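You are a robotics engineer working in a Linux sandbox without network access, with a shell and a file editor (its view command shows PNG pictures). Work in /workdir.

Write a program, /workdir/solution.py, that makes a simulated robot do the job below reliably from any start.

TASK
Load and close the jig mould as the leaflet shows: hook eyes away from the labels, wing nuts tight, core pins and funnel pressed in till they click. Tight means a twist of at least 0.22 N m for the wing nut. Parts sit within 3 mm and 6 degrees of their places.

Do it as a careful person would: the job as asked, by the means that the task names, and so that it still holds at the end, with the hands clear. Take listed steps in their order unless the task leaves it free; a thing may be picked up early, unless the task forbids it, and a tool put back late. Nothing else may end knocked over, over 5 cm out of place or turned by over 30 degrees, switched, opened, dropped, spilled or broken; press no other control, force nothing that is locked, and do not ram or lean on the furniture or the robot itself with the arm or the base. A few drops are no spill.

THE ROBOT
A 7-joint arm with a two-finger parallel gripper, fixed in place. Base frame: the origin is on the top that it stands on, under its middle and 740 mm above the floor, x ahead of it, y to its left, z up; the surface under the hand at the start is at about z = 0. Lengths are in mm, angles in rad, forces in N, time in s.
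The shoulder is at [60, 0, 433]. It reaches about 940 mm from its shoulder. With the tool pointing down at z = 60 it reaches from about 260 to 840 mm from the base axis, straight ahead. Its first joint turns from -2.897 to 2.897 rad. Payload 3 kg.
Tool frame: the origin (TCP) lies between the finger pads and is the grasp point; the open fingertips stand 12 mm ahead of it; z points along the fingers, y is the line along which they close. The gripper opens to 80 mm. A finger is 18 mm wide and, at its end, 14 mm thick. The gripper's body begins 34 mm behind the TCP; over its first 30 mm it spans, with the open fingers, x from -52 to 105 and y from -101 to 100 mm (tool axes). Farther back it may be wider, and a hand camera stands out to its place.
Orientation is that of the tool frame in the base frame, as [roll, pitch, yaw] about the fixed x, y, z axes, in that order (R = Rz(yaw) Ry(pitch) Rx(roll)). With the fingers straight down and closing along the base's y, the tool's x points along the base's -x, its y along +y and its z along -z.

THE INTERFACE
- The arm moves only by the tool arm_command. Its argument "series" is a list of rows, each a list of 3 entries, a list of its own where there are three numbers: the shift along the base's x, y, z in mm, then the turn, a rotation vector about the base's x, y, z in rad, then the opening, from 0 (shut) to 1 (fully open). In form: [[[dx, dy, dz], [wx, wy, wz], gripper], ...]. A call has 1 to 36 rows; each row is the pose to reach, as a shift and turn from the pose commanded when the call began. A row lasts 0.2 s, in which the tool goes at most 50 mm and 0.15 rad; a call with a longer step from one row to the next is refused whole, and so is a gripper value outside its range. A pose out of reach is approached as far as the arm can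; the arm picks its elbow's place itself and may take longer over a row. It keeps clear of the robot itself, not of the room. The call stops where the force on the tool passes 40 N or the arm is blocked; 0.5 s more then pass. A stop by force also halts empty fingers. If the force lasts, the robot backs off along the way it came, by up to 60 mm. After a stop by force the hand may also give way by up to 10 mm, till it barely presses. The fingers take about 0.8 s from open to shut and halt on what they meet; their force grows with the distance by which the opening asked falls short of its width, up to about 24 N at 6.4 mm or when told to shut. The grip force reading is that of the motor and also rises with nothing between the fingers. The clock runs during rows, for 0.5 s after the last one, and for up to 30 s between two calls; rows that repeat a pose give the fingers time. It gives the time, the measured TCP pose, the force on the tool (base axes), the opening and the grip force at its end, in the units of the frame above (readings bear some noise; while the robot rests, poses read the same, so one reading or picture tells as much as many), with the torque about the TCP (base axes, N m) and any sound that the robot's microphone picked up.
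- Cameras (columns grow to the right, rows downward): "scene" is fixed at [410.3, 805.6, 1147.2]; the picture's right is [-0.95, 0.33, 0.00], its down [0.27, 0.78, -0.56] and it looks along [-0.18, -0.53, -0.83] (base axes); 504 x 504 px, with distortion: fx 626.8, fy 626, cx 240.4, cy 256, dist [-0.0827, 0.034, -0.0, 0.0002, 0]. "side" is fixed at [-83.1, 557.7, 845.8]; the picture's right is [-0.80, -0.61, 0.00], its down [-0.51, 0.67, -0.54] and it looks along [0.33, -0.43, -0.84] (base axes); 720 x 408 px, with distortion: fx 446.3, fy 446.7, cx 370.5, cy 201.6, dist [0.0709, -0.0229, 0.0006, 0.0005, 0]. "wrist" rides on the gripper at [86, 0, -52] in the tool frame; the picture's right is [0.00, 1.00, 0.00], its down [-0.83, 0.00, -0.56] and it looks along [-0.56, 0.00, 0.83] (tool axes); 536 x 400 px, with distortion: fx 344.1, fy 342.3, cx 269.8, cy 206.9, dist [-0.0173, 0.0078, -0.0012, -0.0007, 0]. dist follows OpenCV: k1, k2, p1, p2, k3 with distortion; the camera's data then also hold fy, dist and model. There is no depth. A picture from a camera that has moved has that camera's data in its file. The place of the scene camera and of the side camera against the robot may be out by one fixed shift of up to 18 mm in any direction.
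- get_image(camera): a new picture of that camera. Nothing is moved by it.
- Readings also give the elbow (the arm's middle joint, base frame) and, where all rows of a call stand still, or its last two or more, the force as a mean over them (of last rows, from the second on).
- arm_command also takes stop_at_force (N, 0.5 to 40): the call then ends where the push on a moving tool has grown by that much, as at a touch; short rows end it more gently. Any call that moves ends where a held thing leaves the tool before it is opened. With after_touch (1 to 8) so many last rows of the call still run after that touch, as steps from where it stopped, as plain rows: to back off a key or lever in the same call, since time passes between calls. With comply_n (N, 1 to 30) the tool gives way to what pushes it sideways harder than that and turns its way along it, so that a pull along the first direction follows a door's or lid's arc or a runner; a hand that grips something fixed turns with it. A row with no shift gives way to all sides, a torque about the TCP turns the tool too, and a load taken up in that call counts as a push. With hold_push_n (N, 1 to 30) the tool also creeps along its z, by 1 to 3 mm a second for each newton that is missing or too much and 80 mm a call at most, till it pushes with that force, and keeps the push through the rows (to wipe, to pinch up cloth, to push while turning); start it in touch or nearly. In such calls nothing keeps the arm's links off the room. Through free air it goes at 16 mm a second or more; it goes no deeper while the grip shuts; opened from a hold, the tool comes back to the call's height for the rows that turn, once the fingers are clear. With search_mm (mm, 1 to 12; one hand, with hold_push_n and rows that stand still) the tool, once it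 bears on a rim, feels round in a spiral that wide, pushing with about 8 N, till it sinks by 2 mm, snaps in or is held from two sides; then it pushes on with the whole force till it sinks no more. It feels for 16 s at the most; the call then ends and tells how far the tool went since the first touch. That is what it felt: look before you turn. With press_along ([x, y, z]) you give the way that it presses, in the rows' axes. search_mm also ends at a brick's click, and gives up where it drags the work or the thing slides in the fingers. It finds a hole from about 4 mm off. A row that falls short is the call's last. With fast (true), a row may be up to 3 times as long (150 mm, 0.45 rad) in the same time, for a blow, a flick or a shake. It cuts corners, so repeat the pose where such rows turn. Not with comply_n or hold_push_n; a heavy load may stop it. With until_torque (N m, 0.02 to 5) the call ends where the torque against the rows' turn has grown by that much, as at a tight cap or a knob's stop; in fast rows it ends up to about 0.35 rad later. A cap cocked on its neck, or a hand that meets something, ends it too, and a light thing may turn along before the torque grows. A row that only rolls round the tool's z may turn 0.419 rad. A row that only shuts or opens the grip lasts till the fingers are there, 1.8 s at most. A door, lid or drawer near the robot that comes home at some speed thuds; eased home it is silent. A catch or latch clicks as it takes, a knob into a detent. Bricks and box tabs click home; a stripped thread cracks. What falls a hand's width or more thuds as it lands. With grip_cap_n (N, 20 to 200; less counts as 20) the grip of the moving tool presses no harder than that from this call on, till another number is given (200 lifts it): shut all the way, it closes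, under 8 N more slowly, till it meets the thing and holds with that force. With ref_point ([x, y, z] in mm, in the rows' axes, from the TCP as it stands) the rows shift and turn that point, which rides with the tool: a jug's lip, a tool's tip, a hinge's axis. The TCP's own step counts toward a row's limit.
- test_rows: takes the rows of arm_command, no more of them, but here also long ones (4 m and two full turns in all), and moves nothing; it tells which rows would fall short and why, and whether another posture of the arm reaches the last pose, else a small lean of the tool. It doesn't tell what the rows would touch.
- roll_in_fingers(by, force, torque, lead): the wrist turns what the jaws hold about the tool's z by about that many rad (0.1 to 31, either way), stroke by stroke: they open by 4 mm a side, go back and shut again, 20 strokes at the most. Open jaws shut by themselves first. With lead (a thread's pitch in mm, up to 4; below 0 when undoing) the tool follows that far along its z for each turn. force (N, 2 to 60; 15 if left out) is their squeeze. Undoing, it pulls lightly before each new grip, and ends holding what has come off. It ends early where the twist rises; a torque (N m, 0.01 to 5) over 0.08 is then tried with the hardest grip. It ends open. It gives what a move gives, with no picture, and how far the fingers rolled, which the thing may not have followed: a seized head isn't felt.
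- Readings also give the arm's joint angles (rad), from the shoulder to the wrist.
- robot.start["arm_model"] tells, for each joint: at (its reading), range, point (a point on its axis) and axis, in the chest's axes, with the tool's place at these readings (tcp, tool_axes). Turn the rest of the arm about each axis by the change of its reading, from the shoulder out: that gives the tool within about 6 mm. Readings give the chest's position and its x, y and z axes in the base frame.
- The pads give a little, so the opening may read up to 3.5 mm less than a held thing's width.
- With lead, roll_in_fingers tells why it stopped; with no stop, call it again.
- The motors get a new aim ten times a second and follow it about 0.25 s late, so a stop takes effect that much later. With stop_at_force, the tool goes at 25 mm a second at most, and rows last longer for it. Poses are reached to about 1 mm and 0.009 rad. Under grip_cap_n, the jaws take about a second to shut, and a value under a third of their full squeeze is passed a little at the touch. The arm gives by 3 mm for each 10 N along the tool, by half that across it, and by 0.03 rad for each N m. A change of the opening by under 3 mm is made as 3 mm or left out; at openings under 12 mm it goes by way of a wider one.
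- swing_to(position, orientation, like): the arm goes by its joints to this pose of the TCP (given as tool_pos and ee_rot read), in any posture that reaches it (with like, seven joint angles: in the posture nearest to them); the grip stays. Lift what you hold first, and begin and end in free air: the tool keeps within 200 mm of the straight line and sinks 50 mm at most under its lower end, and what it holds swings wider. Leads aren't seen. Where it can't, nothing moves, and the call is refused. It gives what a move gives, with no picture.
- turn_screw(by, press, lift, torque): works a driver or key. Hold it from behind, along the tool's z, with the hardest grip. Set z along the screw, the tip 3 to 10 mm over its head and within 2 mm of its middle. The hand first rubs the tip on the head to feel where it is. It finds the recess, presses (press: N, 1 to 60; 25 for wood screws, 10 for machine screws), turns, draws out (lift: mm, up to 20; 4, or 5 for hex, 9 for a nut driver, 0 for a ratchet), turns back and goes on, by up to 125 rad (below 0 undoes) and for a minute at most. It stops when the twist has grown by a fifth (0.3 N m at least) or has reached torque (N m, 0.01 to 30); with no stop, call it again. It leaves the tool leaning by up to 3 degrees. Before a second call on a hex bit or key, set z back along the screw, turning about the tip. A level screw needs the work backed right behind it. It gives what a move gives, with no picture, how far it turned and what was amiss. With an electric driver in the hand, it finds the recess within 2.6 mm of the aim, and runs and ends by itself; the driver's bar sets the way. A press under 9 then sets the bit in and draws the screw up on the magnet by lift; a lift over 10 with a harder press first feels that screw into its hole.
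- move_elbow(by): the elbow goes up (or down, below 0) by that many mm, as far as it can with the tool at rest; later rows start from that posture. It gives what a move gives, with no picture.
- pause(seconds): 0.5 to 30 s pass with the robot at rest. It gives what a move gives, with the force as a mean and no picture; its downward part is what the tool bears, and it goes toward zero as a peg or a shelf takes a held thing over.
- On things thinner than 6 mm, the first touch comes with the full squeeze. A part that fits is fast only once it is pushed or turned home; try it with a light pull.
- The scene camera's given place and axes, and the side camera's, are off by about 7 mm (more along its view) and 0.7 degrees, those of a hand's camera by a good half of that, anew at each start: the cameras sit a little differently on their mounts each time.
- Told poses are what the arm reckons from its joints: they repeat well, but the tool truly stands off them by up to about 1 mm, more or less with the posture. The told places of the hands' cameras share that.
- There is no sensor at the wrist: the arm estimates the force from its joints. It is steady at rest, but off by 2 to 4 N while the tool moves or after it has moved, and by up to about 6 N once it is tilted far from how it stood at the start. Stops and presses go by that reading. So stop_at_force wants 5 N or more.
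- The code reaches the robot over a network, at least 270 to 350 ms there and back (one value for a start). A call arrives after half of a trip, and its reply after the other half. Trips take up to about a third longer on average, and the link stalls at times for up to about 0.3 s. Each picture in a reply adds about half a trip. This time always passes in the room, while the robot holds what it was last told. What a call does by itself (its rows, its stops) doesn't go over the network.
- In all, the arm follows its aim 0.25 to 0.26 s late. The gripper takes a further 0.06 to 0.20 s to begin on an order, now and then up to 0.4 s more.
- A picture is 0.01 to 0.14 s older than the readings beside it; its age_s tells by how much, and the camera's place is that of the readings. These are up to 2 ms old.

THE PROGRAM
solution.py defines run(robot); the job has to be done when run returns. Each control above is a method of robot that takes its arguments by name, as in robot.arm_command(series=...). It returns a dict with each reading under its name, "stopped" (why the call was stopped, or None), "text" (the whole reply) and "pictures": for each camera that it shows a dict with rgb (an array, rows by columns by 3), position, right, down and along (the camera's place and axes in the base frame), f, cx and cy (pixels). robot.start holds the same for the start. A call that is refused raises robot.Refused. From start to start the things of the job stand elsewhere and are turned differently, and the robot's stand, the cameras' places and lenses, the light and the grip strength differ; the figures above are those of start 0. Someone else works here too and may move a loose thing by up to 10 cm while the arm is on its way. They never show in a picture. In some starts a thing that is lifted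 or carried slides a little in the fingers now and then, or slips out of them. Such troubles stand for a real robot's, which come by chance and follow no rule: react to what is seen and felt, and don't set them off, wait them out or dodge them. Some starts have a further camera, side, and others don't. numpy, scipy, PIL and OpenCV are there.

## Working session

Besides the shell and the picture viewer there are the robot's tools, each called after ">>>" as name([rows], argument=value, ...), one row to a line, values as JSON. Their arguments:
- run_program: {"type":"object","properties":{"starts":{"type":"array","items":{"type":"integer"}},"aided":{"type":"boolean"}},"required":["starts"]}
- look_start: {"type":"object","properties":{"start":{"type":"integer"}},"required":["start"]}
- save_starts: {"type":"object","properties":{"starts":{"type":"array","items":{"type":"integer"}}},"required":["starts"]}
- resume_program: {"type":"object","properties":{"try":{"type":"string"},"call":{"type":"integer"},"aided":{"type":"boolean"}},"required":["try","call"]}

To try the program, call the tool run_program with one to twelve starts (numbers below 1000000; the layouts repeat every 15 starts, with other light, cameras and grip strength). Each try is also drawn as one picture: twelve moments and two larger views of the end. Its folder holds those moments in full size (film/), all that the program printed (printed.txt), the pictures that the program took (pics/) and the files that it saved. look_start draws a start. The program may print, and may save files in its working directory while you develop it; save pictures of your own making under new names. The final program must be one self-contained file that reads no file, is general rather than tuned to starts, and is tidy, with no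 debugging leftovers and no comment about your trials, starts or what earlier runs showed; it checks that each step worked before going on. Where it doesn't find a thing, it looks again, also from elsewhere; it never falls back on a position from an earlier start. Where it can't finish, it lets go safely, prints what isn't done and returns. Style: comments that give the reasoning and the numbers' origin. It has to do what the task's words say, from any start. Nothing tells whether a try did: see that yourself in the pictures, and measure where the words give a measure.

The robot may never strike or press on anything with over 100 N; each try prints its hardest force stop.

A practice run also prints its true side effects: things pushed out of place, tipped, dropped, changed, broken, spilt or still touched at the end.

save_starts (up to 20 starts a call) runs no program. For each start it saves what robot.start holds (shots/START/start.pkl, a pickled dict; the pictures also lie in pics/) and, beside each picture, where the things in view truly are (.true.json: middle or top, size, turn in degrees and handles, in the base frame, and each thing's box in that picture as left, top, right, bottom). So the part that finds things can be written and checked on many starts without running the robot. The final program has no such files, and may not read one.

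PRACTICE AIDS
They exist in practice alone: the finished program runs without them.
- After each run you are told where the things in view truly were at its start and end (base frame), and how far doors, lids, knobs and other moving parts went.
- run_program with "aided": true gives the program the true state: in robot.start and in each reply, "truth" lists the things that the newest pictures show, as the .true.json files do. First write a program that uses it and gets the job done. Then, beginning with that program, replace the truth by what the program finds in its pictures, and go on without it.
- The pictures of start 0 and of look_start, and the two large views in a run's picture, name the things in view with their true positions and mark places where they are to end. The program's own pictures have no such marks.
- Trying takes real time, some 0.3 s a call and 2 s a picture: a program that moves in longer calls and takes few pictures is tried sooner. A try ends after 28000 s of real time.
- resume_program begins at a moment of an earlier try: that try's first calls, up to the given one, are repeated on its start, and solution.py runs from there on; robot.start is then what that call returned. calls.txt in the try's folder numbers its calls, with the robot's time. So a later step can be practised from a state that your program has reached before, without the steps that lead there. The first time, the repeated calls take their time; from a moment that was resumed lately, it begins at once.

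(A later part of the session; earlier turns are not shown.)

```bash
cd /workdir && cat src/f_hands.py
```

```text
# ----------------------------------------------------------------------------------------------
# Picking up and bringing to the mould
# ----------------------------------------------------------------------------------------------

class Grip:
    """The hand's pose on a part, the opening to come with, and the width that a good hold reads."""

    def __init__(self, place, opening, width, cost=0.0):
        self.place, self.opening, self.width, self.cost = place, opening, width, cost

    def way(self, thing):
        """The hand's poses on its way to the thing: at the carrying height, 40 mm off, and there."""
        there = thing.place @ self.place
        near = there @ pose(z=-40)
        return raised(near), near, there


def tips_at(x, y, z, yaw, lean):
    """The tool pose that has the fingertips at that point; the more they lean, the more it is their lower corner."""
    aside = np.clip(13 * lean, -9, 9)
    return hand(x, y, z + (9 - abs(aside)) * abs(np.sin(lean)), yaw, lean) @ pose(aside, 0, -12)


def all_round(z, opening, width):
    return [Grip(tips_at(0, 0, z, yaw, lean), opening, width, 1.5 * abs(lean))
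            for yaw in np.arange(0, 2 * PI, PI / 8) for lean in LEANS]


# On the table the camera limits the lean one way, and the box on the hand's back the other.
LEANS = (0, 0.3, -0.35, 0.55, 0.84)
ACROSS = (-PI / 2, PI / 2)  # the fingers close along the part's x
# The fingertips reach 12 mm past the TCP; these heights leave them 2 mm or more above what lies beneath.
GRIPS = {
    INSERT: [Grip(hand(0, y, 23.5, yaw, lean), 48, 31.5, cost + 1.5 * abs(lean)) for yaw in ACROSS
             for y, cost in ((-14, 0), (-26, 0.15), (25, 0.15), (32, 0.4)) for lean in (0, -0.2, 0.2, -0.4)]
    + [Grip(hand(0, 0, 23.5, yaw, lean), 80, 71.5, 0.8 + 1.5 * abs(lean)) for yaw in (0, PI) for lean in (0, -0.2, -0.4)],
    HOOK: [Grip(hand(-9, 6.5, 10.2, yaw), 16, 1.2) for yaw in ACROSS],  # by its shank, over the rack's channel
    DOWEL: all_round(25, 30, 11.2),
    COVER: [Grip(hand(0, BOSS_Y, 25, yaw), 56, 31.7) for yaw in ACROSS],
    WASHER: all_round(2.5, 40, 20.6),
    # Up to 0.5 rad off its wings the pads still hold the nut by its hub.
    NUT: [Grip(hand(0, 0, 14.5, yaw + aside), 34, 15.2, abs(aside) / 2) for yaw in (0, PI) for aside in (0, -0.42, 0.42)]
    + [Grip(hand(0, 0, 14.5, yaw), 54, 37.2, 0.6) for yaw in ACROSS],
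    PIN: all_round(2.5, 28, 12.8),
    FUNNEL: all_round(5, 46, 29.6),
}


# Where a part that lies anyhow can be pinched: spot, closing line (None for any round its axis), opening, width.
PINCHES = {
    INSERT: [((0, y, 9), (1, 0, 0), 48, 31.5) for y in (-20, 26)] + [((0, 0, 9), (0, 1, 0), 80, 71.5)]
    + [((0, y, 9), (0, 0, 1), 34, 17.5) for y in (-26, 26)],
    HOOK: [((-9, y, 1.1), (1, 0, 0), 16, 1.2) for y in (9, 1, 16.5)],
    DOWEL: [((0, 0, 35), None, 30, 11.2)],
    COVER: [],
    WASHER: [((0, 0, 4), None, 40, 20.6)],
    NUT: [((0, 0, 14), (1, 0, 0), 54, 37.2)],
    PIN: [((0, 0, 10), None, 28, 12.8)],
    FUNNEL: [((0, 0, 13), None, 46, 29.6)],
}


def pinches(thing, leans=LEANS):
    """Grips from above with a level closing line, however the part lies."""
    place, grips = thing.place, []
    for spot, closing, opening, width in PINCHES[thing.shape]:
        x, y, z = apply(place, spot)
        # A hook's wire is so thin that the fingertips have to go down till they touch what it lies on.
        z = z - 3.5 if thing.shape is HOOK else max(z - 8, thing.shape.foot(place) + 1.5)
        if closing:
            lines = [place[:3, :3] @ closing]
        else:
            lines = [unit(np.cross(place[:3, 2], (0, 0, 1)))] if tilt_of(place) > 0.3 else circle(0, 0, 0, 1, 8, 0, PI)[:, :3]
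        grips += [Grip(inverse(place) @ tips_at(x, y, z, np.arctan2(-line[0], line[1]) + half, lean), opening, width, 0.2 + abs(lean))
                  for line in lines if abs(line[2]) < 0.4 for half in (0, PI) for lean in leans]
    return grips


def right_way_up(thing):
    """Whether it can go to its seat as it lies. A pin that lies on its side can: the hand leans one way to
    pick it up and the other to put it in."""
    return thing.place[2, 2] > (-0.4 if thing.shape in (DOWEL, PIN, FUNNEL) else 0.7)


def seating_grips(thing):
    """The grips in which a part can be put into its seat."""
    if not right_way_up(thing):
        return []
    if thing.shape is HOOK and thing.fallen:
        return pinches(thing)
    if thing.place[2, 2] > 0.7:
        return GRIPS[thing.shape]
    return [grip for grip in pinches(thing) if grip.place[2, 2] < -0.3]


def rolling(thing):
    """Grips in which a part that is not the right way up can be rolled towards that, and by how much.

    From one end of the leans to the other is 68 degrees, and the part drops the rest of a quarter turn.
    A hook has no side to rest on, so it is tipped past the upright, with the hand high enough for that.
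    """
    first, last = (0.84, -0.95) if thing.shape is HOOK else (-0.35, 0.84)
    return [grip for grip in pinches(thing, [first]) if not right_way_up(thing) and
            (thing.place @ grip.place @ turn([0, last - first, 0]) @ inverse(grip.place))[2, 2] > thing.place[2, 2] + 0.4], last - first


def touches(spots):
    """Ways to rest the shut fingertips, or one of the open ones, on one of these spots."""
    ways = []
    for spot, yaw, lean, aside in itertools.product(spots, np.arange(0, 2 * PI, PI / 8), (0, -0.3, 0.3, -0.5, 0.6), (0, -47, 47)):
        place = hand(*spot, yaw, lean) @ pose(7 * np.sign(lean), aside, -12)
        ways.append(Grip(place, 80 * bool(aside), 0, 0.5 * bool(aside) + 1.5 * abs(lean) + 0.004 * np.hypot(*spot[:2])))
    return ways


# The heavy mould slides out from between the pads unless one of them is behind the boss that it is drawn by.
TOWS = [Grip(hand(0, BOSS_Y, 27, yaw + aside), 56, 31.7, 2 * abs(aside)) for yaw in (0, PI)
        for aside in np.arange(-1.05, 1.1, 0.15)]
TOUCHES = {INSERT: touches(dots((-10, 0, 10), (-26, 26), 18)), RACK: touches(dots(np.arange(-72, 73, 24), (-19,), 18)),
           WASHER: touches([(0, 0, 8)])}
GIVE = 3.7  # by so much the pads' give may lessen the reading of a width
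ANY_TURN = (DOWEL, WASHER, NUT, PIN, FUNNEL)  # these may go to their seats turned in any way


def awkwardness(place):
    """The wrist is at ease with the camera towards the robot, but near the column with it outwards."""
    radius, azimuth, _, yaw = to_polar(place)[:4]
    return 0.12 * abs(wrapped(yaw - azimuth - PI * (radius < 300)))


class Hands:
    """Chooses grips, picks parts up and brings them over their seats."""

    def __init__(self, arm, bench):
        self.arm, self.bench, self.known_reach = arm, bench, {}
        self.mishaps = []  # the hand's poses in grips that came to nothing
        self.grip = self.origin = None  # how the load is held, and where it was taken from

    def in_reach(self, place):
        """Whether the arm's model finds a way down to the pose."""
        key = tuple(np.round(to_polar(place) / (15, 0.06, 15, 0.1, 0.1, 0.1)))
        if key not in self.known_reach:
            self.known_reach[key] = bool(self.arm.routes(self.arm.place, self.arm.joints, raised(place), [place], lambda path: True))
        return self.known_reach[key]

    def crowding(self, thing, grip):
        """A cost for how closely the hand would pass other things on its way to the grip."""
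        # A fallen part may lie on other things, which the fingertips are then free to touch.
        solids = np.vstack([HAND, finger_boxes(grip.opening, 6.5 if thing.fallen else 12)])
        solids = np.vstack([moved(place, solids) for place in between(grip.way(thing)[0], grip.way(thing)[1:], 20)])
        room = gap(solids, self.bench.obstacles(thing))
        if room < (1.5 if thing.fallen else 2.5) or lowest(thing.place @ grip.place, HAND) < 4:
            return np.inf
        return 0.03 * max(0, 12 - room) + 0.06 * max(0, 20 - gap(solids, self.bench.strangers))

    def seat_options(self, shape, seat, grip):
        """The seat, turned in the ways that are open to the part in this grip, the easiest first."""
        seats, solids, obstacles = [seat], HAND, self.bench.obstacles()
        if shape in ANY_TURN:
            seats = [spun(seat, yaw - yaw_of(seat @ grip)) for yaw in np.arange(0, 2 * PI, PI / 6)]
            solids = np.vstack([HAND, finger_boxes(2 * shape.rounds[0, 2] + 12, 5)])
        options = []
        for option in seats:
            there = self.bench.mould.place @ option @ grip
            way = np.vstack([moved(there, HAND), *(moved(shifted(there, z=up), solids) for up in (12, 30, 50))])
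            if lowest(there, HAND) > 4 and gap(way, obstacles) > 3:
                options.append((awkwardness(there) + 0.5 * abs(np.cos(yaw_of(option @ grip))), option, there))
        return sorted(options, key=lambda option: option[0])

    def plans(self, things, seat=None, grips=None):
        """The (thing, grip) that can be picked up and, if a seat is given, put there: the best first."""
        ways = []
        for thing in things:
            for grip in seating_grips(thing) if grips is None else grips:
                there = thing.place @ grip.place
                mishaps = sum(np.abs((there - mishap)[:3] * (20, 20, 20, 1)).max() < 4 for mishap in self.mishaps)
                ways.append((grip.cost + awkwardness(there) + 0.7 * mishaps, thing, grip))
        ways.sort(key=lambda way: way[0])
        for first in range(0, len(ways), 48):  # the rest is dear to work out, so the most promising go first
            plans = []
            for cost, thing, grip in ways[first:first + 48]:
                cost += self.crowding(thing, grip)
                if cost < np.inf:
                    options = [(0, None, None)] if seat is None else self.seat_options(thing.shape, seat, grip.place)
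                    plans += [(cost + options[0][0], thing, grip, options)] if options else []
            for _, thing, grip, options in sorted(plans, key=lambda plan: plan[0]):
                if self.in_reach(thing.place @ grip.place) and any(there is None or self.in_reach(there) for _, _, there in options):
                    yield thing, grip

    def come_over(self, plans, shift=(0, 0)):
        """Go above the first of the plans that the arm can follow; None if there is none."""
        self.arm.rise(CARRY)
        for thing, grip in itertools.islice(plans, 40):
            high, near, there = grip.way(thing)
            with contextlib.suppress(NoWay):
                self.bench.travel(high, [near, there, shifted(there, *shift)])
                return thing, grip
        return None

    def stand_over(self, point, depth):
        """An upright pose at the point from which the hand can go so far down, and up again.

        Close to the column the arm may have to take another posture for it.
        """
        arm = self.arm
        overs = [hand(*point, yaw_of(arm.place) + half) for half in (0, PI)]
        if arm.reaches([at_height(overs[0], arm.height), shifted(overs[0], z=-depth), shifted(overs[0], z=25)]):
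            return overs[0]
        arm.rise(CARRY)
        for over in overs:
            with contextlib.suppress(NoWay):
                self.bench.travel(at_height(over, CARRY), [shifted(over, z=-depth)])
                return over
        raise Trouble("the hand cannot stand over the part")

    def make_room(self, thing, parts, seat):
        """Slide a thing by the shortest free way to where the parts (itself, or those on it) can be taken."""
        bench, group = self.bench, [thing, *(part for part in parts if part is not thing)]
        places, others = [member.place for member in group], bench.obstacles(*group)
        least = min(4, gap(moved(thing.place, thing.shape.boxes), others) - 0.5)
        for (room, cost), reach, angle in itertools.product(((20, 0.2), (8, 0.5)), range(30, 151, 20), np.arange(0, 2 * PI, PI / 8)):
            shift = reach * np.array([np.cos(angle), np.sin(angle)])
            way = [moved(shifted(thing.place, *shift * share), thing.shape.boxes) for share in np.arange(0.125, 1.1, 0.125)]
            if gap(np.vstack(way), others) < least or gap(way[-1], np.vstack([others, bench.strangers])) < 15:
                continue
            for member, place in zip(group, places):
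                member.place = shifted(place, *shift)
            roomy = all(any(gap(moved(part.place @ grip.place, HAND), others) > room
                            for _, grip in self.plans([part], seat, [grip for grip in GRIPS[part.shape] if grip.cost < cost]))
                        for part in parts)
            for member, place in zip(group, places):
                member.place = place
            if roomy and self.slide(thing, shift, group[1:]):
                return
        raise NoWay(f"no room can be made round the {thing.name}")

    def slide(self, thing, shift, riders=()):
        """Draw a thing along the table under a fingertip. Tells whether the hand had a way to do so."""
        arm, bench = self.arm, self.bench
        others = bench.obstacles(thing, *riders)

        def free(touch):
            solids = moved(thing.place @ touch.place, np.vstack([HAND, finger_boxes(touch.opening)]))
            return all(gap(moved(pose(*np.multiply(shift, share)), solids), others) > 2.5 for share in np.arange(0, 1.1, 0.125))

        ways = sorted(TOUCHES[thing.shape], key=lambda touch: touch.cost + awkwardness(thing.place @ touch.place))
        plan = self.come_over(((thing, touch) for touch in ways if free(touch) and self.crowding(thing, touch) < np.inf), shift)
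        if plan is None:
            return False
        bench.follow(thing, riders, 8)
        _, near, there = plan[1].way(thing)
        arm.grip(plan[1].opening)
        arm.go(at_height(near, arm.height), near, there @ pose(z=-8), step=20)
        arm.feel(there @ pose(z=6))
        start = arm.place
        # The pads hold better than the table does; the push is kept above the error of its reading.
        arm.press(9, 3)
        for goal in between(start, [shifted(start, *shift)], 16):
            if arm.height < start[2, 3] - 5:  # the fingertip is slipping off
                break
            arm.press(9, 0, between(arm.place, [at_height(goal, arm.height)], 4))
        arm.ease()
        for member in (thing, *riders):
            member.place = shifted(member.place, *(arm.place - start)[:2, 3])
        arm.go(arm.place @ pose(z=-40), step=15)
        arm.rise(CARRY)
        bench.follow(thing, riders, 30)
        return True

    def pick(self, thing, grip):
        """From above the thing: look twice, since it may have been moved, and take it."""
        arm, bench = self.arm, self.bench
        arm.grip(grip.opening)
        self.mishaps.append(thing.place @ grip.place)  # till the part is in its seat
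        try:
            for _ in range(2):
                if not bench.measure(thing) or self.crowding(thing, grip) == np.inf:
                    raise Lost(f"the {thing.name} is not where it was")
                _, near, there = grip.way(thing)
                if arm.height > near[2, 3] + 10:
                    arm.go(at_height(near, arm.height), near, step=25)
            self.close_on(thing, grip, near, there)
        except Lost as trouble:
            if not thing.fallen:
                raise
            bench.ghosts.append(thing.middle)
            bench.lose(thing)
            raise Trouble(trouble)
        # The pads centre and square the part across themselves; along them it stays as it lay.
        x, _, z = (inverse(arm.place) @ there)[:3, 3]
        bench.held, bench.in_hand, self.grip, self.origin = thing, pose(x, 0, z) @ inverse(grip.place), grip, thing.place
        arm.rise(arm.height + 15, step=5)  # pins and dowels are drawn out of holes
        arm.rise(CARRY)

    def close_on(self, thing, grip, near, there):
        arm = self.arm
        arm.trim(near)
        goal = shifted(arm.place, *(there - near)[:2, 3], there[2, 3] - arm.height)
        # The force reading swings in a quick move, so a stop counts only if it comes again in a slow one.
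        arm.feel(goal @ pose(z=-8), step=3, force=7)
        if arm.feel(goal, step=1) and distance(arm.place, goal) > (4.5 if thing.fallen else 2):
            arm.go(near, step=15)
            raise Lost(f"the fingers touched something on their way to the {thing.name}")
        if not max(0.3, grip.width - GIVE) < arm.grip(0) < grip.width + 2.5:
            arm.grip(grip.opening)
            arm.go(near, step=15)
            raise Lost(f"the fingers did not close on the {thing.name}")

    def holds(self):
        return self.bench.held is not None and self.arm.width > max(0.3, self.grip.width - 2 * GIVE)

    def check_hold(self, view):
        thing = self.bench.held
        if not self.holds() or self.bench.measure_held(view) < 0.3:
            raise Trouble(f"the {thing.name} is no longer in the fingers as it was")

    def bring(self, seat, hover):
        """Hold the load `hover` mm over its seat, as measured in pictures that show both."""
        arm, bench = self.arm, self.bench
        for _, seat, there in self.seat_options(bench.held.shape, seat, inverse(bench.in_hand)):
            with contextlib.suppress(NoWay):
                bench.travel(raised(there), [there])
                break
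        else:
            raise NoWay(f"no way to the seat of the {bench.held.name}")
        self.align(seat, hover)
        return seat

    def align(self, seat, hover):
        arm, bench = self.arm, self.bench
        for _ in range(5):
            view = bench.look()
            self.check_hold(view)
            # A camera that looks nearly level cannot measure the mould, and the cover may hide it.
            if view.camera[2, 2] < -0.5 and not bench.measure_mould(view) and bench.held.shape is not COVER:
                raise Lost("the mould is not where it was")
            goal = shifted(bench.mould.place @ seat, z=hover) @ inverse(bench.in_hand)
            if gap(moved(shifted(goal, z=-hover), HAND), bench.obstacles()) < 1:
                raise Trouble(f"the {bench.held.name} has turned in the fingers")
            settled = distance(arm.place, goal) < 2 and np.linalg.norm(turn_between(arm.place, goal)) < 0.03
            if arm.height > goal[2, 3] + 8:
                arm.go(at_height(goal, arm.height), shifted(goal, z=3), step=20)
            if arm.trim(goal) and settled:
                arm.trim(goal)
            if settled:
                return
        raise Trouble(f"the {bench.held.name} does not keep still in the fingers")

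    def above(self, seat):
        """How far the load still is above its seat."""
        return (self.arm.place @ self.bench.in_hand - self.bench.mould.place @ seat)[2, 3]

    def set_down(self, place):
        """Set the load down in that pose, which may be in a hole of the holder."""
        arm, bench, thing = self.arm, self.bench, self.bench.held
        there = place @ inverse(bench.in_hand)
        bench.travel(raised(there), [there])
        arm.go(shifted(there, z=16), step=20)
        arm.trim(shifted(there, z=16))
        arm.lower(there[2, 3] - 2, step=1.2)
        if thing.shape in (DOWEL, PIN, FUNNEL) and not thing.fallen and arm.height > there[2, 3] + 4:
            arm.press(10, 5, search_mm=4)
        thing.place, bench.held = place, None
        arm.grip(self.grip.opening)
        arm.go(arm.place @ pose(z=-40), step=15)
        if thing.fallen or not bench.measure(thing, 5):
            bench.lose(thing)

    def put_back(self):
        """Take the load back to where it was; a part that had fallen goes to a free spot instead."""
        arm, bench = self.arm, self.bench
        arm.ease()
        arm.rise(arm.height + 15, step=5)
        arm.rise(CARRY)
        bench.measure_held(bench.look())
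        if not bench.held.fallen:
            with contextlib.suppress(NoWay):
                return self.set_down(self.origin)
        self.set_aside(0, lambda: True)

    def set_aside(self, roll, will_do):
        """Set the load down on a free spot as it lay, but rolled by so much, and if possible so that `will_do` holds."""
        bench, thing = self.bench, self.bench.held
        thing.fallen = True
        tool = self.origin @ self.grip.place @ turn([0, roll, 0])
        height = tool[2, 3] - min(thing.shape.foot(tool @ bench.in_hand), lowest(tool, finger_boxes(0)), lowest(tool, HAND) - 7)
        others = np.vstack([bench.obstacles(), bench.strangers])
        tools = [spun(shifted(tool, *np.array((x, y, height)) - tool[:3, 3]), yaw) for x, y in bench.free_spots()
                 for yaw in np.arange(0, 2 * PI, PI / 4)]
        # Room on both sides of the spot leaves the choice from which of them to take the part up again.
        rooms = [min(gap(moved(spun(there, half), HAND), others) for half in (0, PI)) for there in tools]
        tools = [there for _, there in sorted(zip(rooms, tools), key=lambda way: awkwardness(way[1]) - 0.02 * min(way[0], 40))
                 if gap(moved(there, HAND), others) > 8 and self.in_reach(there)][:24]
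        for strict, there in itertools.product((True, False), tools):
            thing.place = there @ bench.in_hand
            if not strict or will_do():
                with contextlib.suppress(NoWay):
                    return self.set_down(thing.place)
        raise NoWay(f"no free spot for the {thing.name}")

    def rearrange(self, thing, seat):
        """Roll a part over, or else move it to where it is better to get at. Tells whether there was a way to."""
        def goes_on():
            return any(self.plans([thing], seat)) or any(self.plans([thing], grips=rolling(thing)[0]))

        for grips, roll in (rolling(thing), (seating_grips(thing) + pinches(thing), 0)):
            plan = self.come_over(self.plans([thing], grips=grips))
            if plan:
                self.pick(*plan)
                self.set_aside(roll, lambda: roll or goes_on())
                return True
        return False

    def draw_mould(self, goal, near_enough):
        """Slide the covered mould along the table, by the cover's boss, till its middle is at the goal."""
        arm, bench = self.arm, self.bench
        cover = bench.seated("cover")[0]
        for _ in range(5):
            shift = goal - bench.mould.place[:2, 3]
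            if np.hypot(*shift) < near_enough:
                return
            for shift in np.outer((1, 0.8, 0.6), shift):
                tows = [tow for tow in TOWS if gap(moved(shifted(cover.place @ tow.place, *shift), HAND), STAND) > 3]
                plan = self.come_over(self.plans([cover], grips=tows), shift)
                if plan:
                    break
            else:
                raise NoWay("no way to the cover's boss")
            arm.grip(plan[1].opening)
            if not bench.measure_mould(bench.look()):
                raise Lost("the mould is not where it was")
            _, near, there = plan[1].way(cover)
            arm.go(near, step=20)
            self.close_on(cover, plan[1], near, there)
            # The arm and the pads give by about 6 mm before the mould follows.
            arm.command(between(arm.place, [shifted(arm.place, *shift + 6 * unit(shift))], 4))
            bench.move_mould(shifted(bench.mould.place, *shift))
            arm.grip(70)
            arm.rise(CARRY)
            if not bench.measure_mould(bench.look(), 40):
                raise Lost("the mould has not followed the hand")
        raise Trouble("the mould cannot be slid along the table")

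    def let_go(self, seat, more):
        """Open by so much more than the part's width and leave it in the mould."""
        thing, self.bench.held = self.bench.held, None
        self.bench.seat(thing, seat)
        self.arm.ease()
        self.arm.grip(self.grip.width + more)
        self.arm.rise(self.arm.height + 25, step=12)
```

```bash
cd /workdir && cat src/e_bench.py
```

```text
# ----------------------------------------------------------------------------------------------
# What stands where
# ----------------------------------------------------------------------------------------------

# The wrist camera's told pose on the hand: it looks 0.597 rad away from the fingers' direction.
TOLD_MOUNT = pose(86.2, 0, -51.9) @ turn([0, -0.597, 0]) @ pose(yaw=PI / 2)
# The hand behind the fingers: its body in two steps, the box on its back, the camera and the wrist.
HAND = boxes((-22, 22, -101, 101, -60, -34), (-32, 32, -101, 101, -100, -50), (-52, -28, -17, 17, -78, -44),
             (22, 105, -16, 16, -66, -34), (-46, 46, -46, 46, -220, -100))
# The robot's own plate, which hangs over the table, and its column with the 30 mm that the controller keeps.
STAND = boxes((-200, 149, -130, 220, 75, 100), (-10, 162, -60, 60, 115, 430), (-10, 135, -100, 100, 115, 430))
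TABLE = boxes((-2e3, 2e3, -2e3, 2e3, -50, 0))
CARRY = 115  # at this height every load passes over the studs and nuts, and the arm still reaches its own foot


def finger_boxes(opening, tip=12):
    return np.vstack([boxes((-9, 9, *sorted((side * opening / 2, side * (opening / 2 + out))), z0, z1))
                      for side in (-1, 1) for out, z0, z1 in ((14.5, -6, tip), (20, -16, -6), (27, -34, -16))])


def raised(place):
    """The tool pose at the carrying height, or higher where it leans so that the camera hangs low."""
    return at_height(place, max(CARRY, 90 + place[2, 3] - lowest(place, HAND)))


class Thing:
    """Something on the table. Once it is in the mould, `seat` is its pose in the mould's frame.

    A `fallen` part may lie anyhow; while it is `astray`, its place is only where it was last known.
    """

    def __init__(self, name, shape, place):
        self.name, self.shape, self.place, self.home = name, shape, place, place
        self.seat, self.fallen, self.astray = None, False, False
        self.trials = 0  # how often it was sought since it was last picked up

    @property
    def middle(self):
        return apply(self.place, self.shape.middle)


class Bench:
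    """The things on the table as the camera has found them, and what the hand holds."""

    def __init__(self, robot, arm):
        self.robot, self.arm, self.mount, self.wood = robot, arm, TOLD_MOUNT, None
        self.things, self.views, self.mould, self.held, self.in_hand = [], [], None, None, None
        self.ghosts = []  # places at which a fallen part seemed to lie, but the fingers found nothing
        self.strangers = np.zeros((0, 4, 3))  # boxes round whatever else stands near

    def look(self, without=None):
        picture = self.robot.get_image(camera="wrist")["pictures"]["wrist"]
        camera = pose(*picture["position"])
        camera[:3, :3] = Rotation.from_matrix(np.array([picture[axis] for axis in ("right", "down", "along")]).T).as_matrix()
        tool = camera @ inverse(TOLD_MOUNT)
        self.arm.error = tool[:3, 3] - self.arm.reading["tool_pos"]
        if self.held:
            self.held.place = tool @ self.in_hand
        return View(picture, tool, self.arm.width, self.mount, self.wood, self.located(without))

    def located(self, *but):
        return [thing for thing in self.things if not thing.astray and thing not in but]

    def loose(self, name):
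        return [thing for thing in self.things if thing.name == name and thing.seat is None]

    def seated(self, name=None):
        return [thing for thing in self.things if thing.seat is not None and name in (None, thing.name)]

    def seat(self, thing, seat):
        thing.seat, thing.place = seat, self.mould.place @ seat

    # --- room for the hand

    def obstacles(self, *but):
        return np.vstack([STAND] + [moved(thing.place, thing.shape.boxes) for thing in self.located(self.held, *but)])

    def clear(self, path):
        """Whether the hand and its load pass everything that is known by 2 mm or more."""
        solids = [HAND, finger_boxes(self.arm.width)] + ([moved(self.in_hand, self.held.shape.boxes)] if self.held else [])
        solids, obstacles = np.vstack(solids), self.obstacles()
        return all(gap(moved(place, solids), obstacles) > 2 for place in between(path[0], path, 25))

    def travel(self, goal, then=()):
        self.arm.travel(goal, then, self.clear, 30 if self.held else 40)

    def travel_over(self, thing):
        """Stand above a part in the mould, with the fingers closing along the mould or as nearly so as may be."""
        self.arm.rise(CARRY)
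        overs = [hand(*thing.middle[:2], CARRY, yaw_of(self.mould.place) + half + aside)
                 for aside in (0, 0.5, -0.5) for half in (-PI / 2, PI / 2)]
        for over in sorted(overs[:2], key=lambda over: np.linalg.norm(turn_between(self.arm.place, over))) + overs[2:]:
            with contextlib.suppress(NoWay):
                return self.travel(over)
        raise NoWay(f"no way to look at the {thing.name}")

    def free_spots(self):
        """The roomiest spots that are in easy reach and so near the things' first places that the table is known there."""
        homes = np.array([thing.home[:2, 3] for thing in self.things if thing.shape is not LEAFLET])
        solids, azimuth = np.vstack([self.obstacles(), self.strangers]), to_polar(self.mould.place)[1]
        spots = [from_polar([radius, azimuth + aside, 0, 0, 0, 0])[:2, 3] for radius in range(320, 561, 40)
                 for aside in np.arange(-1.5, 1.5, 0.1)]
        rated = [(min(130, gap(boxes((x - 1, x + 1, y - 1, y + 1, 0, 20)), solids)) - 0.03 * distance(pose(x, y), self.arm.place), x, y)
                 for x, y in spots if np.linalg.norm(homes - (x, y), axis=1).min() < 120]
        return [(x, y) for room, x, y in sorted(rated, reverse=True)[:8] if room > 40]

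    # --- looking round

    def look_down_at(self, x, y):
        """A picture of that spot from 330 mm, above the leaflets; None if the arm cannot get there.

        The camera looks straight down, except far out, where the arm's reach ends.
        """
        radius, azimuth = to_polar(pose(x, y))[:2]
        for lean in np.clip((820 - radius) / 300, 0, 1) * np.array([0.597, 0.3, 0]):
            camera = hand(0, 0, 330, 0, lean) @ TOLD_MOUNT
            ahead = camera[0, 3] - camera[2, 3] * camera[0, 2] / camera[2, 2]
            try:
                self.climb()
                self.travel(from_polar([max(radius, 315) - ahead, azimuth, 330, azimuth, 0, lean]))
                return self.look()
            except NoWay:
                continue
        return None

    def climb(self):
        """Come up to the height of the survey, away from the column and from the leaflet."""
        azimuth = to_polar(self.arm.place)[1]
        for aside in (0, 0.4, -0.4, 0.8, -0.8):
            goal = from_polar([350, azimuth + aside, CARRY, azimuth + aside, 0, 0])
            if self.arm.height < 250 and self.clear([goal, at_height(goal, 330)]):
                with contextlib.suppress(NoWay):
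                    self.travel(goal, [at_height(goal, 330)])
                    self.arm.go(at_height(goal, 330))
        self.arm.rise(330, 40)

    def descend(self):
        """Come down to the carrying height where there is room."""
        azimuth = to_polar(self.mould.place)[1]
        for aside in (0, 0.4, -0.4, 0.8, -0.8):
            goal = from_polar([350, azimuth + aside, CARRY, azimuth + aside, 0, 0])
            if self.clear([at_height(goal, 330), goal]) and gap(moved(goal, HAND), self.strangers) > 30:
                with contextlib.suppress(NoWay):
                    self.travel(at_height(goal, 300), [goal])
                    return self.arm.go(goal)
        raise Trouble("no room to bring the hand down")

    def views_of(self, spots):
        """Pictures of the spots, taken in one sweep round the robot from its nearer end."""
        spots = sorted(spots, key=lambda spot: to_polar(pose(*spot))[1])
        ends = [abs(to_polar(pose(*spot))[1] - to_polar(self.arm.place)[1]) for spot in (spots[0], spots[-1])]
        views = [self.look_down_at(*spot) for spot in (spots if ends[0] <= ends[1] else spots[::-1])]
        return [view for view in views if view]

    def views_round(self, spot):
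        """Up to three pictures of a spot from close by, each from another side."""
        views, arm = [], self.arm
        radius, azimuth = to_polar(pose(*spot[:2]))[:2]
        yaws = list(yaw_of(arm.place) + np.arange(0, 2 * PI, PI / 4))
        while yaws and len(views) < 3:
            yaws.sort(key=lambda yaw: abs(wrapped(yaw - yaw_of(arm.place))))
            with contextlib.suppress(NoWay):
                self.travel(from_polar([np.clip(radius, 225, 720), azimuth, CARRY + 25, yaws.pop(0), 0, 0]))
                views.append(self.look())
        return views

    def sightings(self, kind, views, heights=None):
        """The poses at which the views show a kind of thing that is not yet known, the surest first."""
        found = []
        for view, height in itertools.product(views, heights or [kind.height]):
            eye = view.camera[:3, 3]
            for score, place in view.search(kind, height, view.middle(), 380):
                top = apply(place, kind.rings[0][1].mean(0))
                behind = (eye + (top - eye) * (eye[2] + 2) / (eye[2] - top[2]))[None]
                if not any(thing.shape.hides(apply(inverse(thing.place), behind), apply(inverse(thing.place), eye), 2)[0]
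                           for thing in self.located() if thing.place[2, 3] + thing.shape.top > height + 3):
                    found.append((score, place))
        # What stands at the height that was assumed is seen at the same place from elsewhere.
        ranked = [(score + 0.3 * max([other for other, there in found if there is not place and distance(there, place) < 4],
                                     default=0), place) for score, place in found if score > 0.48 and to_polar(place)[0] < 880]
        places = []
        for _, place in sorted(ranked, key=lambda sighting: -sighting[0]):
            if all(distance(place, other) > 18 for other in places + [thing.place for thing in self.loose(kind.name)]):
                places.append(place)
        return places

    def enter(self, wanted, views):
        """Add the things that the views show, up to the wanted numbers. Tells whether all are known."""
        for name, count in wanted.items():
            missing = count - len(self.loose(name))
            if missing > 0:
                self.things += [Thing(name, KINDS[name].shape, place) for place in self.sightings(KINDS[name], views)[:missing]]
        return all(len(self.loose(name)) == count for name, count in wanted.items())

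    def find_mould(self):
        """Look round the robot till the mould's base is seen, and calibrate the camera on the way."""
        views = []
        for radius, degrees in ((320, (-90, -55, -20, 15, 50)), (580, range(-100, 61, 27)), (380, (-160, -125, 85, 120, 155))):
            views += self.views_of([AXIS + radius * np.array([np.cos(a), np.sin(a)]) for a in np.radians(degrees)])
            # Most of what is seen is the table's top; all tints are judged against its colour.
            self.wood = np.median([chroma(view.image[::4, ::4]) for view in views], (0, 1, 2))
            for view in views:
                view.wood = self.wood
            self.mount = calibrate(views, TOLD_MOUNT)
            if self.enter({"mould base": 1}, views):
                self.mould = self.things[0]
                return views
        raise Trouble("the mould's base was not found")

    def find_mould_again(self):
        """Seek the mould round its last place, by its cover once that is on."""
        top = self.uppermost()
        for x, y in ((0, 0), (0, 90), (-110, 40), (110, 40)):
            view = self.look_down_at(*apply(self.mould.place, (x, y, 0))[:2])
            if view is None:
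                continue
            if self.fit_mould(view) > 0.4:
                return
            view.things = []
            for score, place in view.search(KINDS[top.name], top.place[2, 3], top.place[:2, 3], 150)[:1]:
                if score > 0.35:
                    self.move_mould(at_height(place, 0))
                    self.mould.home = self.mould.place
                    return
        raise Trouble("the mould was not found again")

    def survey(self, wanted):
        """Find the wanted loose things anew: round the mould first, then further out, then by the robot."""
        first = self.mould is None
        views = self.find_mould() if first else self.find_mould_again() or []
        former = [thing for name in wanted for thing in self.loose(name) if thing.astray or not thing.fallen]
        self.things = [thing for thing in self.things if thing not in former]
        rounds = [[(-290, -60), (-290, 120), (0, 190), (280, 100), (280, -60)],
                  [(-430, -150), (-450, 50), (-330, 270), (-130, 60), (130, 60), (330, 270), (450, 50), (430, -170)]]
        for spots in rounds:
            views += self.views_of(apply(self.mould.place, [(*spot, 0) for spot in spots])[:, :2])
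            if first and spots is rounds[0]:
                self.mount = calibrate(views, self.mount, [(BASE, self.mould.place)])
                self.enter({"leaflet": 1}, views)
            if self.enter(wanted, views):
                break
        self.views = views
        self.enter_rack(views)
        self.enter_holder()
        # What is no longer found may have been knocked over; it is sought from close by when its turn comes.
        for thing in sorted(former, key=lambda old: -min([distance(old.place, new.place) for new in self.loose(old.name)], default=0)):
            if len(self.loose(thing.name)) < wanted[thing.name]:
                self.things.append(thing)
                self.lose(thing)
        if first:
            self.enter_strangers(views)
        self.descend()

    def enter_holder(self):
        """The pins wait in a row along one side of their holder, the funnel on the other."""
        pins, funnels = ([thing.place[:2, 3] for thing in self.loose(name) if not thing.fallen] for name in ("core pin", "funnel"))
        if len(pins) == 4 and funnels:
            middle = np.mean(pins, 0)
            along, across = np.linalg.svd(pins - middle)[2]
            place = pose(*middle + across * np.dot(funnels[0] - middle, across) / 2, 0, np.arctan2(along[1], along[0]))
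            self.things = [thing for thing in self.things if thing.shape is not HOLDER] + [Thing("holder", HOLDER, place)]

    def enter_rack(self, views):
        """The hooks' rack lies under any hook that waits, in one of four ways."""
        hooks = [hook for hook in self.loose("hook") if not hook.fallen]
        places = [at_height(hook.place @ pose(-x), 0) for hook in hooks[:1] for x in POCKETS]
        fits = [(support * len(view.visible_edges(RACK, place)), place) for view in views for guess in places
                for place, support in [view.fit(RACK, guess, [3, 3, 0, 0, 0, 0.03])]]
        if fits:
            place = max(fits, key=lambda fit: fit[0])[1]
            if not self.loose("rack"):
                self.things.append(Thing("rack", RACK, place))
            self.loose("rack")[0].place = place

    def enter_strangers(self, views):
        """Put boxes round the spots near the parts through which no view sees the table's wood."""
        parts = np.array([thing.place[:2, 3] for thing in self.things if thing.name != "leaflet"])
        spots = dots(*(np.arange(low - 200, high + 200, 15) for low, high in zip(parts.min(0), parts.max(0))), 0)
        spots = spots[np.linalg.norm(spots[:, None, :2] - parts, axis=2).min(1) < 200]
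        for middle, *edges in self.obstacles():
            flat = np.array([edge * (1, 1, 0) for edge in edges if np.hypot(*edge[:2]) > 1])
            along = np.abs((spots - middle) @ unit(flat).T) - np.linalg.norm(flat, axis=1)
            spots = spots[along.max(1) > 45]
        heights = np.zeros(len(spots))
        standing = np.ones(len(spots), bool)
        for z in (10, 50, 90, 130):
            shown, free = np.zeros(len(spots), bool), np.zeros(len(spots), bool)
            for view in views:
                shows = view.shows(spots + (0, 0, z))
                shown |= shows
                free |= shows & (view.likeness(("wood", ring(4, z)), np.c_[spots, heights * 0]) > 0.3)
            standing &= ~free & (shown | (z > 10))
            heights[standing] = z + 30
        self.strangers = boxes(*[(x - 8, x + 8, y - 8, y + 8, 0, top) for (x, y, _), top in zip(spots, heights) if top])

    # --- parts that have fallen

    def lose(self, thing):
        if thing is self.held:
            thing.place, self.held = self.arm.place @ self.in_hand, None
        thing.seat, thing.fallen, thing.astray = None, True, True

    def find_again(self, thing):
        """Seek a part that has gone astray: where it was last, and round about unless it is plainly there."""
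        self.arm.rise(CARRY)
        self.arm.grip(80)
        score, place = 0.3, None
        for spot in thing.middle + np.vstack([np.zeros(3), ring(135, 0, count=6)]):
            views = self.views_round(spot)
            for sighting in seek_fallen(thing.name, views, spot, 85) if len(views) > 1 else ():
                if sighting[0] > score and self.may_lie(thing, sighting[1]):
                    score, place = sighting
            if score > 0.45:
                break
        if place is None:
            raise Lost(f"the {thing.name} was not found again")
        thing.place, thing.astray = place, False

    def may_lie(self, thing, place):
        """Whether a sighting can be the part: it is no other one, and none that was tried in vain."""
        middle = apply(place, thing.shape.middle)
        for other in self.located():
            if other.shape in (thing.shape, DOWEL, PIN, NUT) and np.hypot(*(other.middle - middle)[:2]) < 6 \
                    and abs(other.middle - middle)[2] < other.shape.size + 2:
                return False
        # A pin on its head looks much like one that stands in a hole.
        holes = [thing.home, *(self.mould.place @ pose(x + PIN_X, PIN_Y) for x in POCKETS)]
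        if thing.shape is PIN and place[2, 2] > 0.8 and all(np.hypot(*(hole - place)[:2, 3]) > 4 for hole in holes):
            return False
        return sum(np.linalg.norm(middle - ghost) < 6 for ghost in self.ghosts) < 3

    # --- measuring from close by

    def measure(self, thing, reach=12):
        """Measure a loose thing anew. Tells whether it is still within reach of where it was."""
        view, twist = self.look(without=thing), 0.3 * bool(KINDS[thing.name].period)
        if thing.fallen:
            score, place = refine(thing.name, thing.place, [view], [1, 1, 0, 0, 0, 1 / thing.shape.size])
            found = score > 0.25
        else:
            place, support = view.locate(thing.shape, thing.place, reach, twist, [3, 3, 0, 0, 0, twist / 4])
            found = support > 0.45
        if found:
            thing.place = place
        return found

    def follow(self, thing, riders, reach):
        """Measure a thing that is slid about, and move what lies on it along."""
        self.arm.grip(80)
        place, support = self.look(without=thing).locate(thing.shape, thing.place, reach, reach / 50, [2, 2, 0, 0, 0, 0.03])
        if support < 0.3:
            raise Lost(f"the {thing.name} is not where it was")
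        if thing.shape is RACK:  # its long rails do not show a shift along them
            place = place @ pose(-(inverse(thing.place) @ place)[0, 3])
        for member in (*riders, thing):
            member.place = place @ inverse(thing.place) @ member.place

    def measure_mould(self, view, reach=20):
        """Measure the mould anew. Tells whether it is still within reach of where it was."""
        before, top = self.mould.place, self.uppermost()
        if self.fit_mould(view) > 0.4:
            return True
        place, _ = view.locate(top.shape, top.place, reach, 0.1, [2, 2, 0, 0, 0, 0.03], top)
        self.move_mould(at_height(place, before[2, 3]))
        if self.fit_mould(view) > 0.45:
            return True
        self.move_mould(before)
        return False

    def uppermost(self):
        return (self.seated("cover") or [self.mould])[0]

    def fit_mould(self, view):
        """Fit the base together with all that is seated in it, and give the share of edges explained."""
        start = self.mould.place
        members = [(self.mould, np.eye(4))] + [(thing, thing.seat) for thing in self.seated() if thing.shape in (COVER, INSERT)]
        sights = [(view, thing.shape, lambda change, seat=seat: adjusted(start, change) @ seat, thing) for thing, seat in members]
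        change, support = fit_edges(sights, [3, 3, 0.6, 0.003, 0.003, 0.02], (7, 5, 3, 2, 1.5, 1.5))
        counts = [len(view.visible_edges(shape, placing(change), but)) for _, shape, placing, but in sights]
        support = np.dot(support, counts) / max(sum(counts), 1)
        if support > 0.4:
            self.move_mould(adjusted(start, change))
        return support

    def move_mould(self, place):
        """It stands on the table, whose height the arm knows to about 1 mm."""
        self.mould.place = pose(*place[:2, 3], np.clip(place[2, 3], -1.2, 1.2), yaw_of(place))
        for thing in self.seated():
            thing.place = self.mould.place @ thing.seat

    def measure_held(self, view):
        """Find the load's pose in the hand, and give the share of its edges that is explained.

        It is taken to be where it was, unless a slide or a turn between the pads fits clearly better.
        """
        thing = self.held

        def fitted(start, doubt):
            sight = view, thing.shape, lambda change: adjusted(view.tool, change) @ start, thing
            change, support = fit_edges([sight], doubt, (4, 2.5, 1.5, 1.5))
            return support[0], adjusted(np.eye(4), change) @ start

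        def oddness(in_hand):
            """A part seen end on looks alike when it is turned and when it is shifted; the lesser move is believed."""
            return 0.01 * distance(in_hand, self.in_hand) + 0.6 * np.linalg.norm(turn_between(in_hand, self.in_hand))

        support, in_hand = fitted(self.in_hand, [0.6, 0.3, 0.4, 0.008, 0.012, 0.008])
        slides = np.array([pose(x, 0, z) @ turn([0, pitch, 0]) @ self.in_hand for x in np.arange(-16, 16.1)
                           for z in np.arange(-5, 14.1) for pitch in np.arange(-0.42, 0.43, 0.07)])
        edges = view.visible_edges(thing.shape, thing.place, thing)
        if len(edges) < 6:
            return 0.0
        scores = view.agreement(edges[::len(edges) // 90 + 1], view.tool @ slides, 1.5).reshape(-1, 13)
        level = slides.reshape(-1, 13, 4, 4)[np.argsort(-scores[:, 6])[:9:3], 6]
        merit = support - oddness(in_hand) + 0.06
        for slide in (*level, *slides[np.argsort(-scores.ravel())[:40:8]]):
            other_support, other = fitted(slide, [1.5, 0.3, 1.5, 0.01, 0.04, 0.01])
            # A slide along the line of sight hardly shows, so a better fit is no evidence of one.
            pixels = view.project(edges, view.tool @ np.array([self.in_hand, other]))[0]
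            if other_support - oddness(other) > merit and np.linalg.norm(pixels[0] - pixels[1], axis=1).mean() > 3:
                merit, support, in_hand = other_support - oddness(other), other_support, other
        self.in_hand, thing.place = in_hand, view.tool @ in_hand
        return support
```

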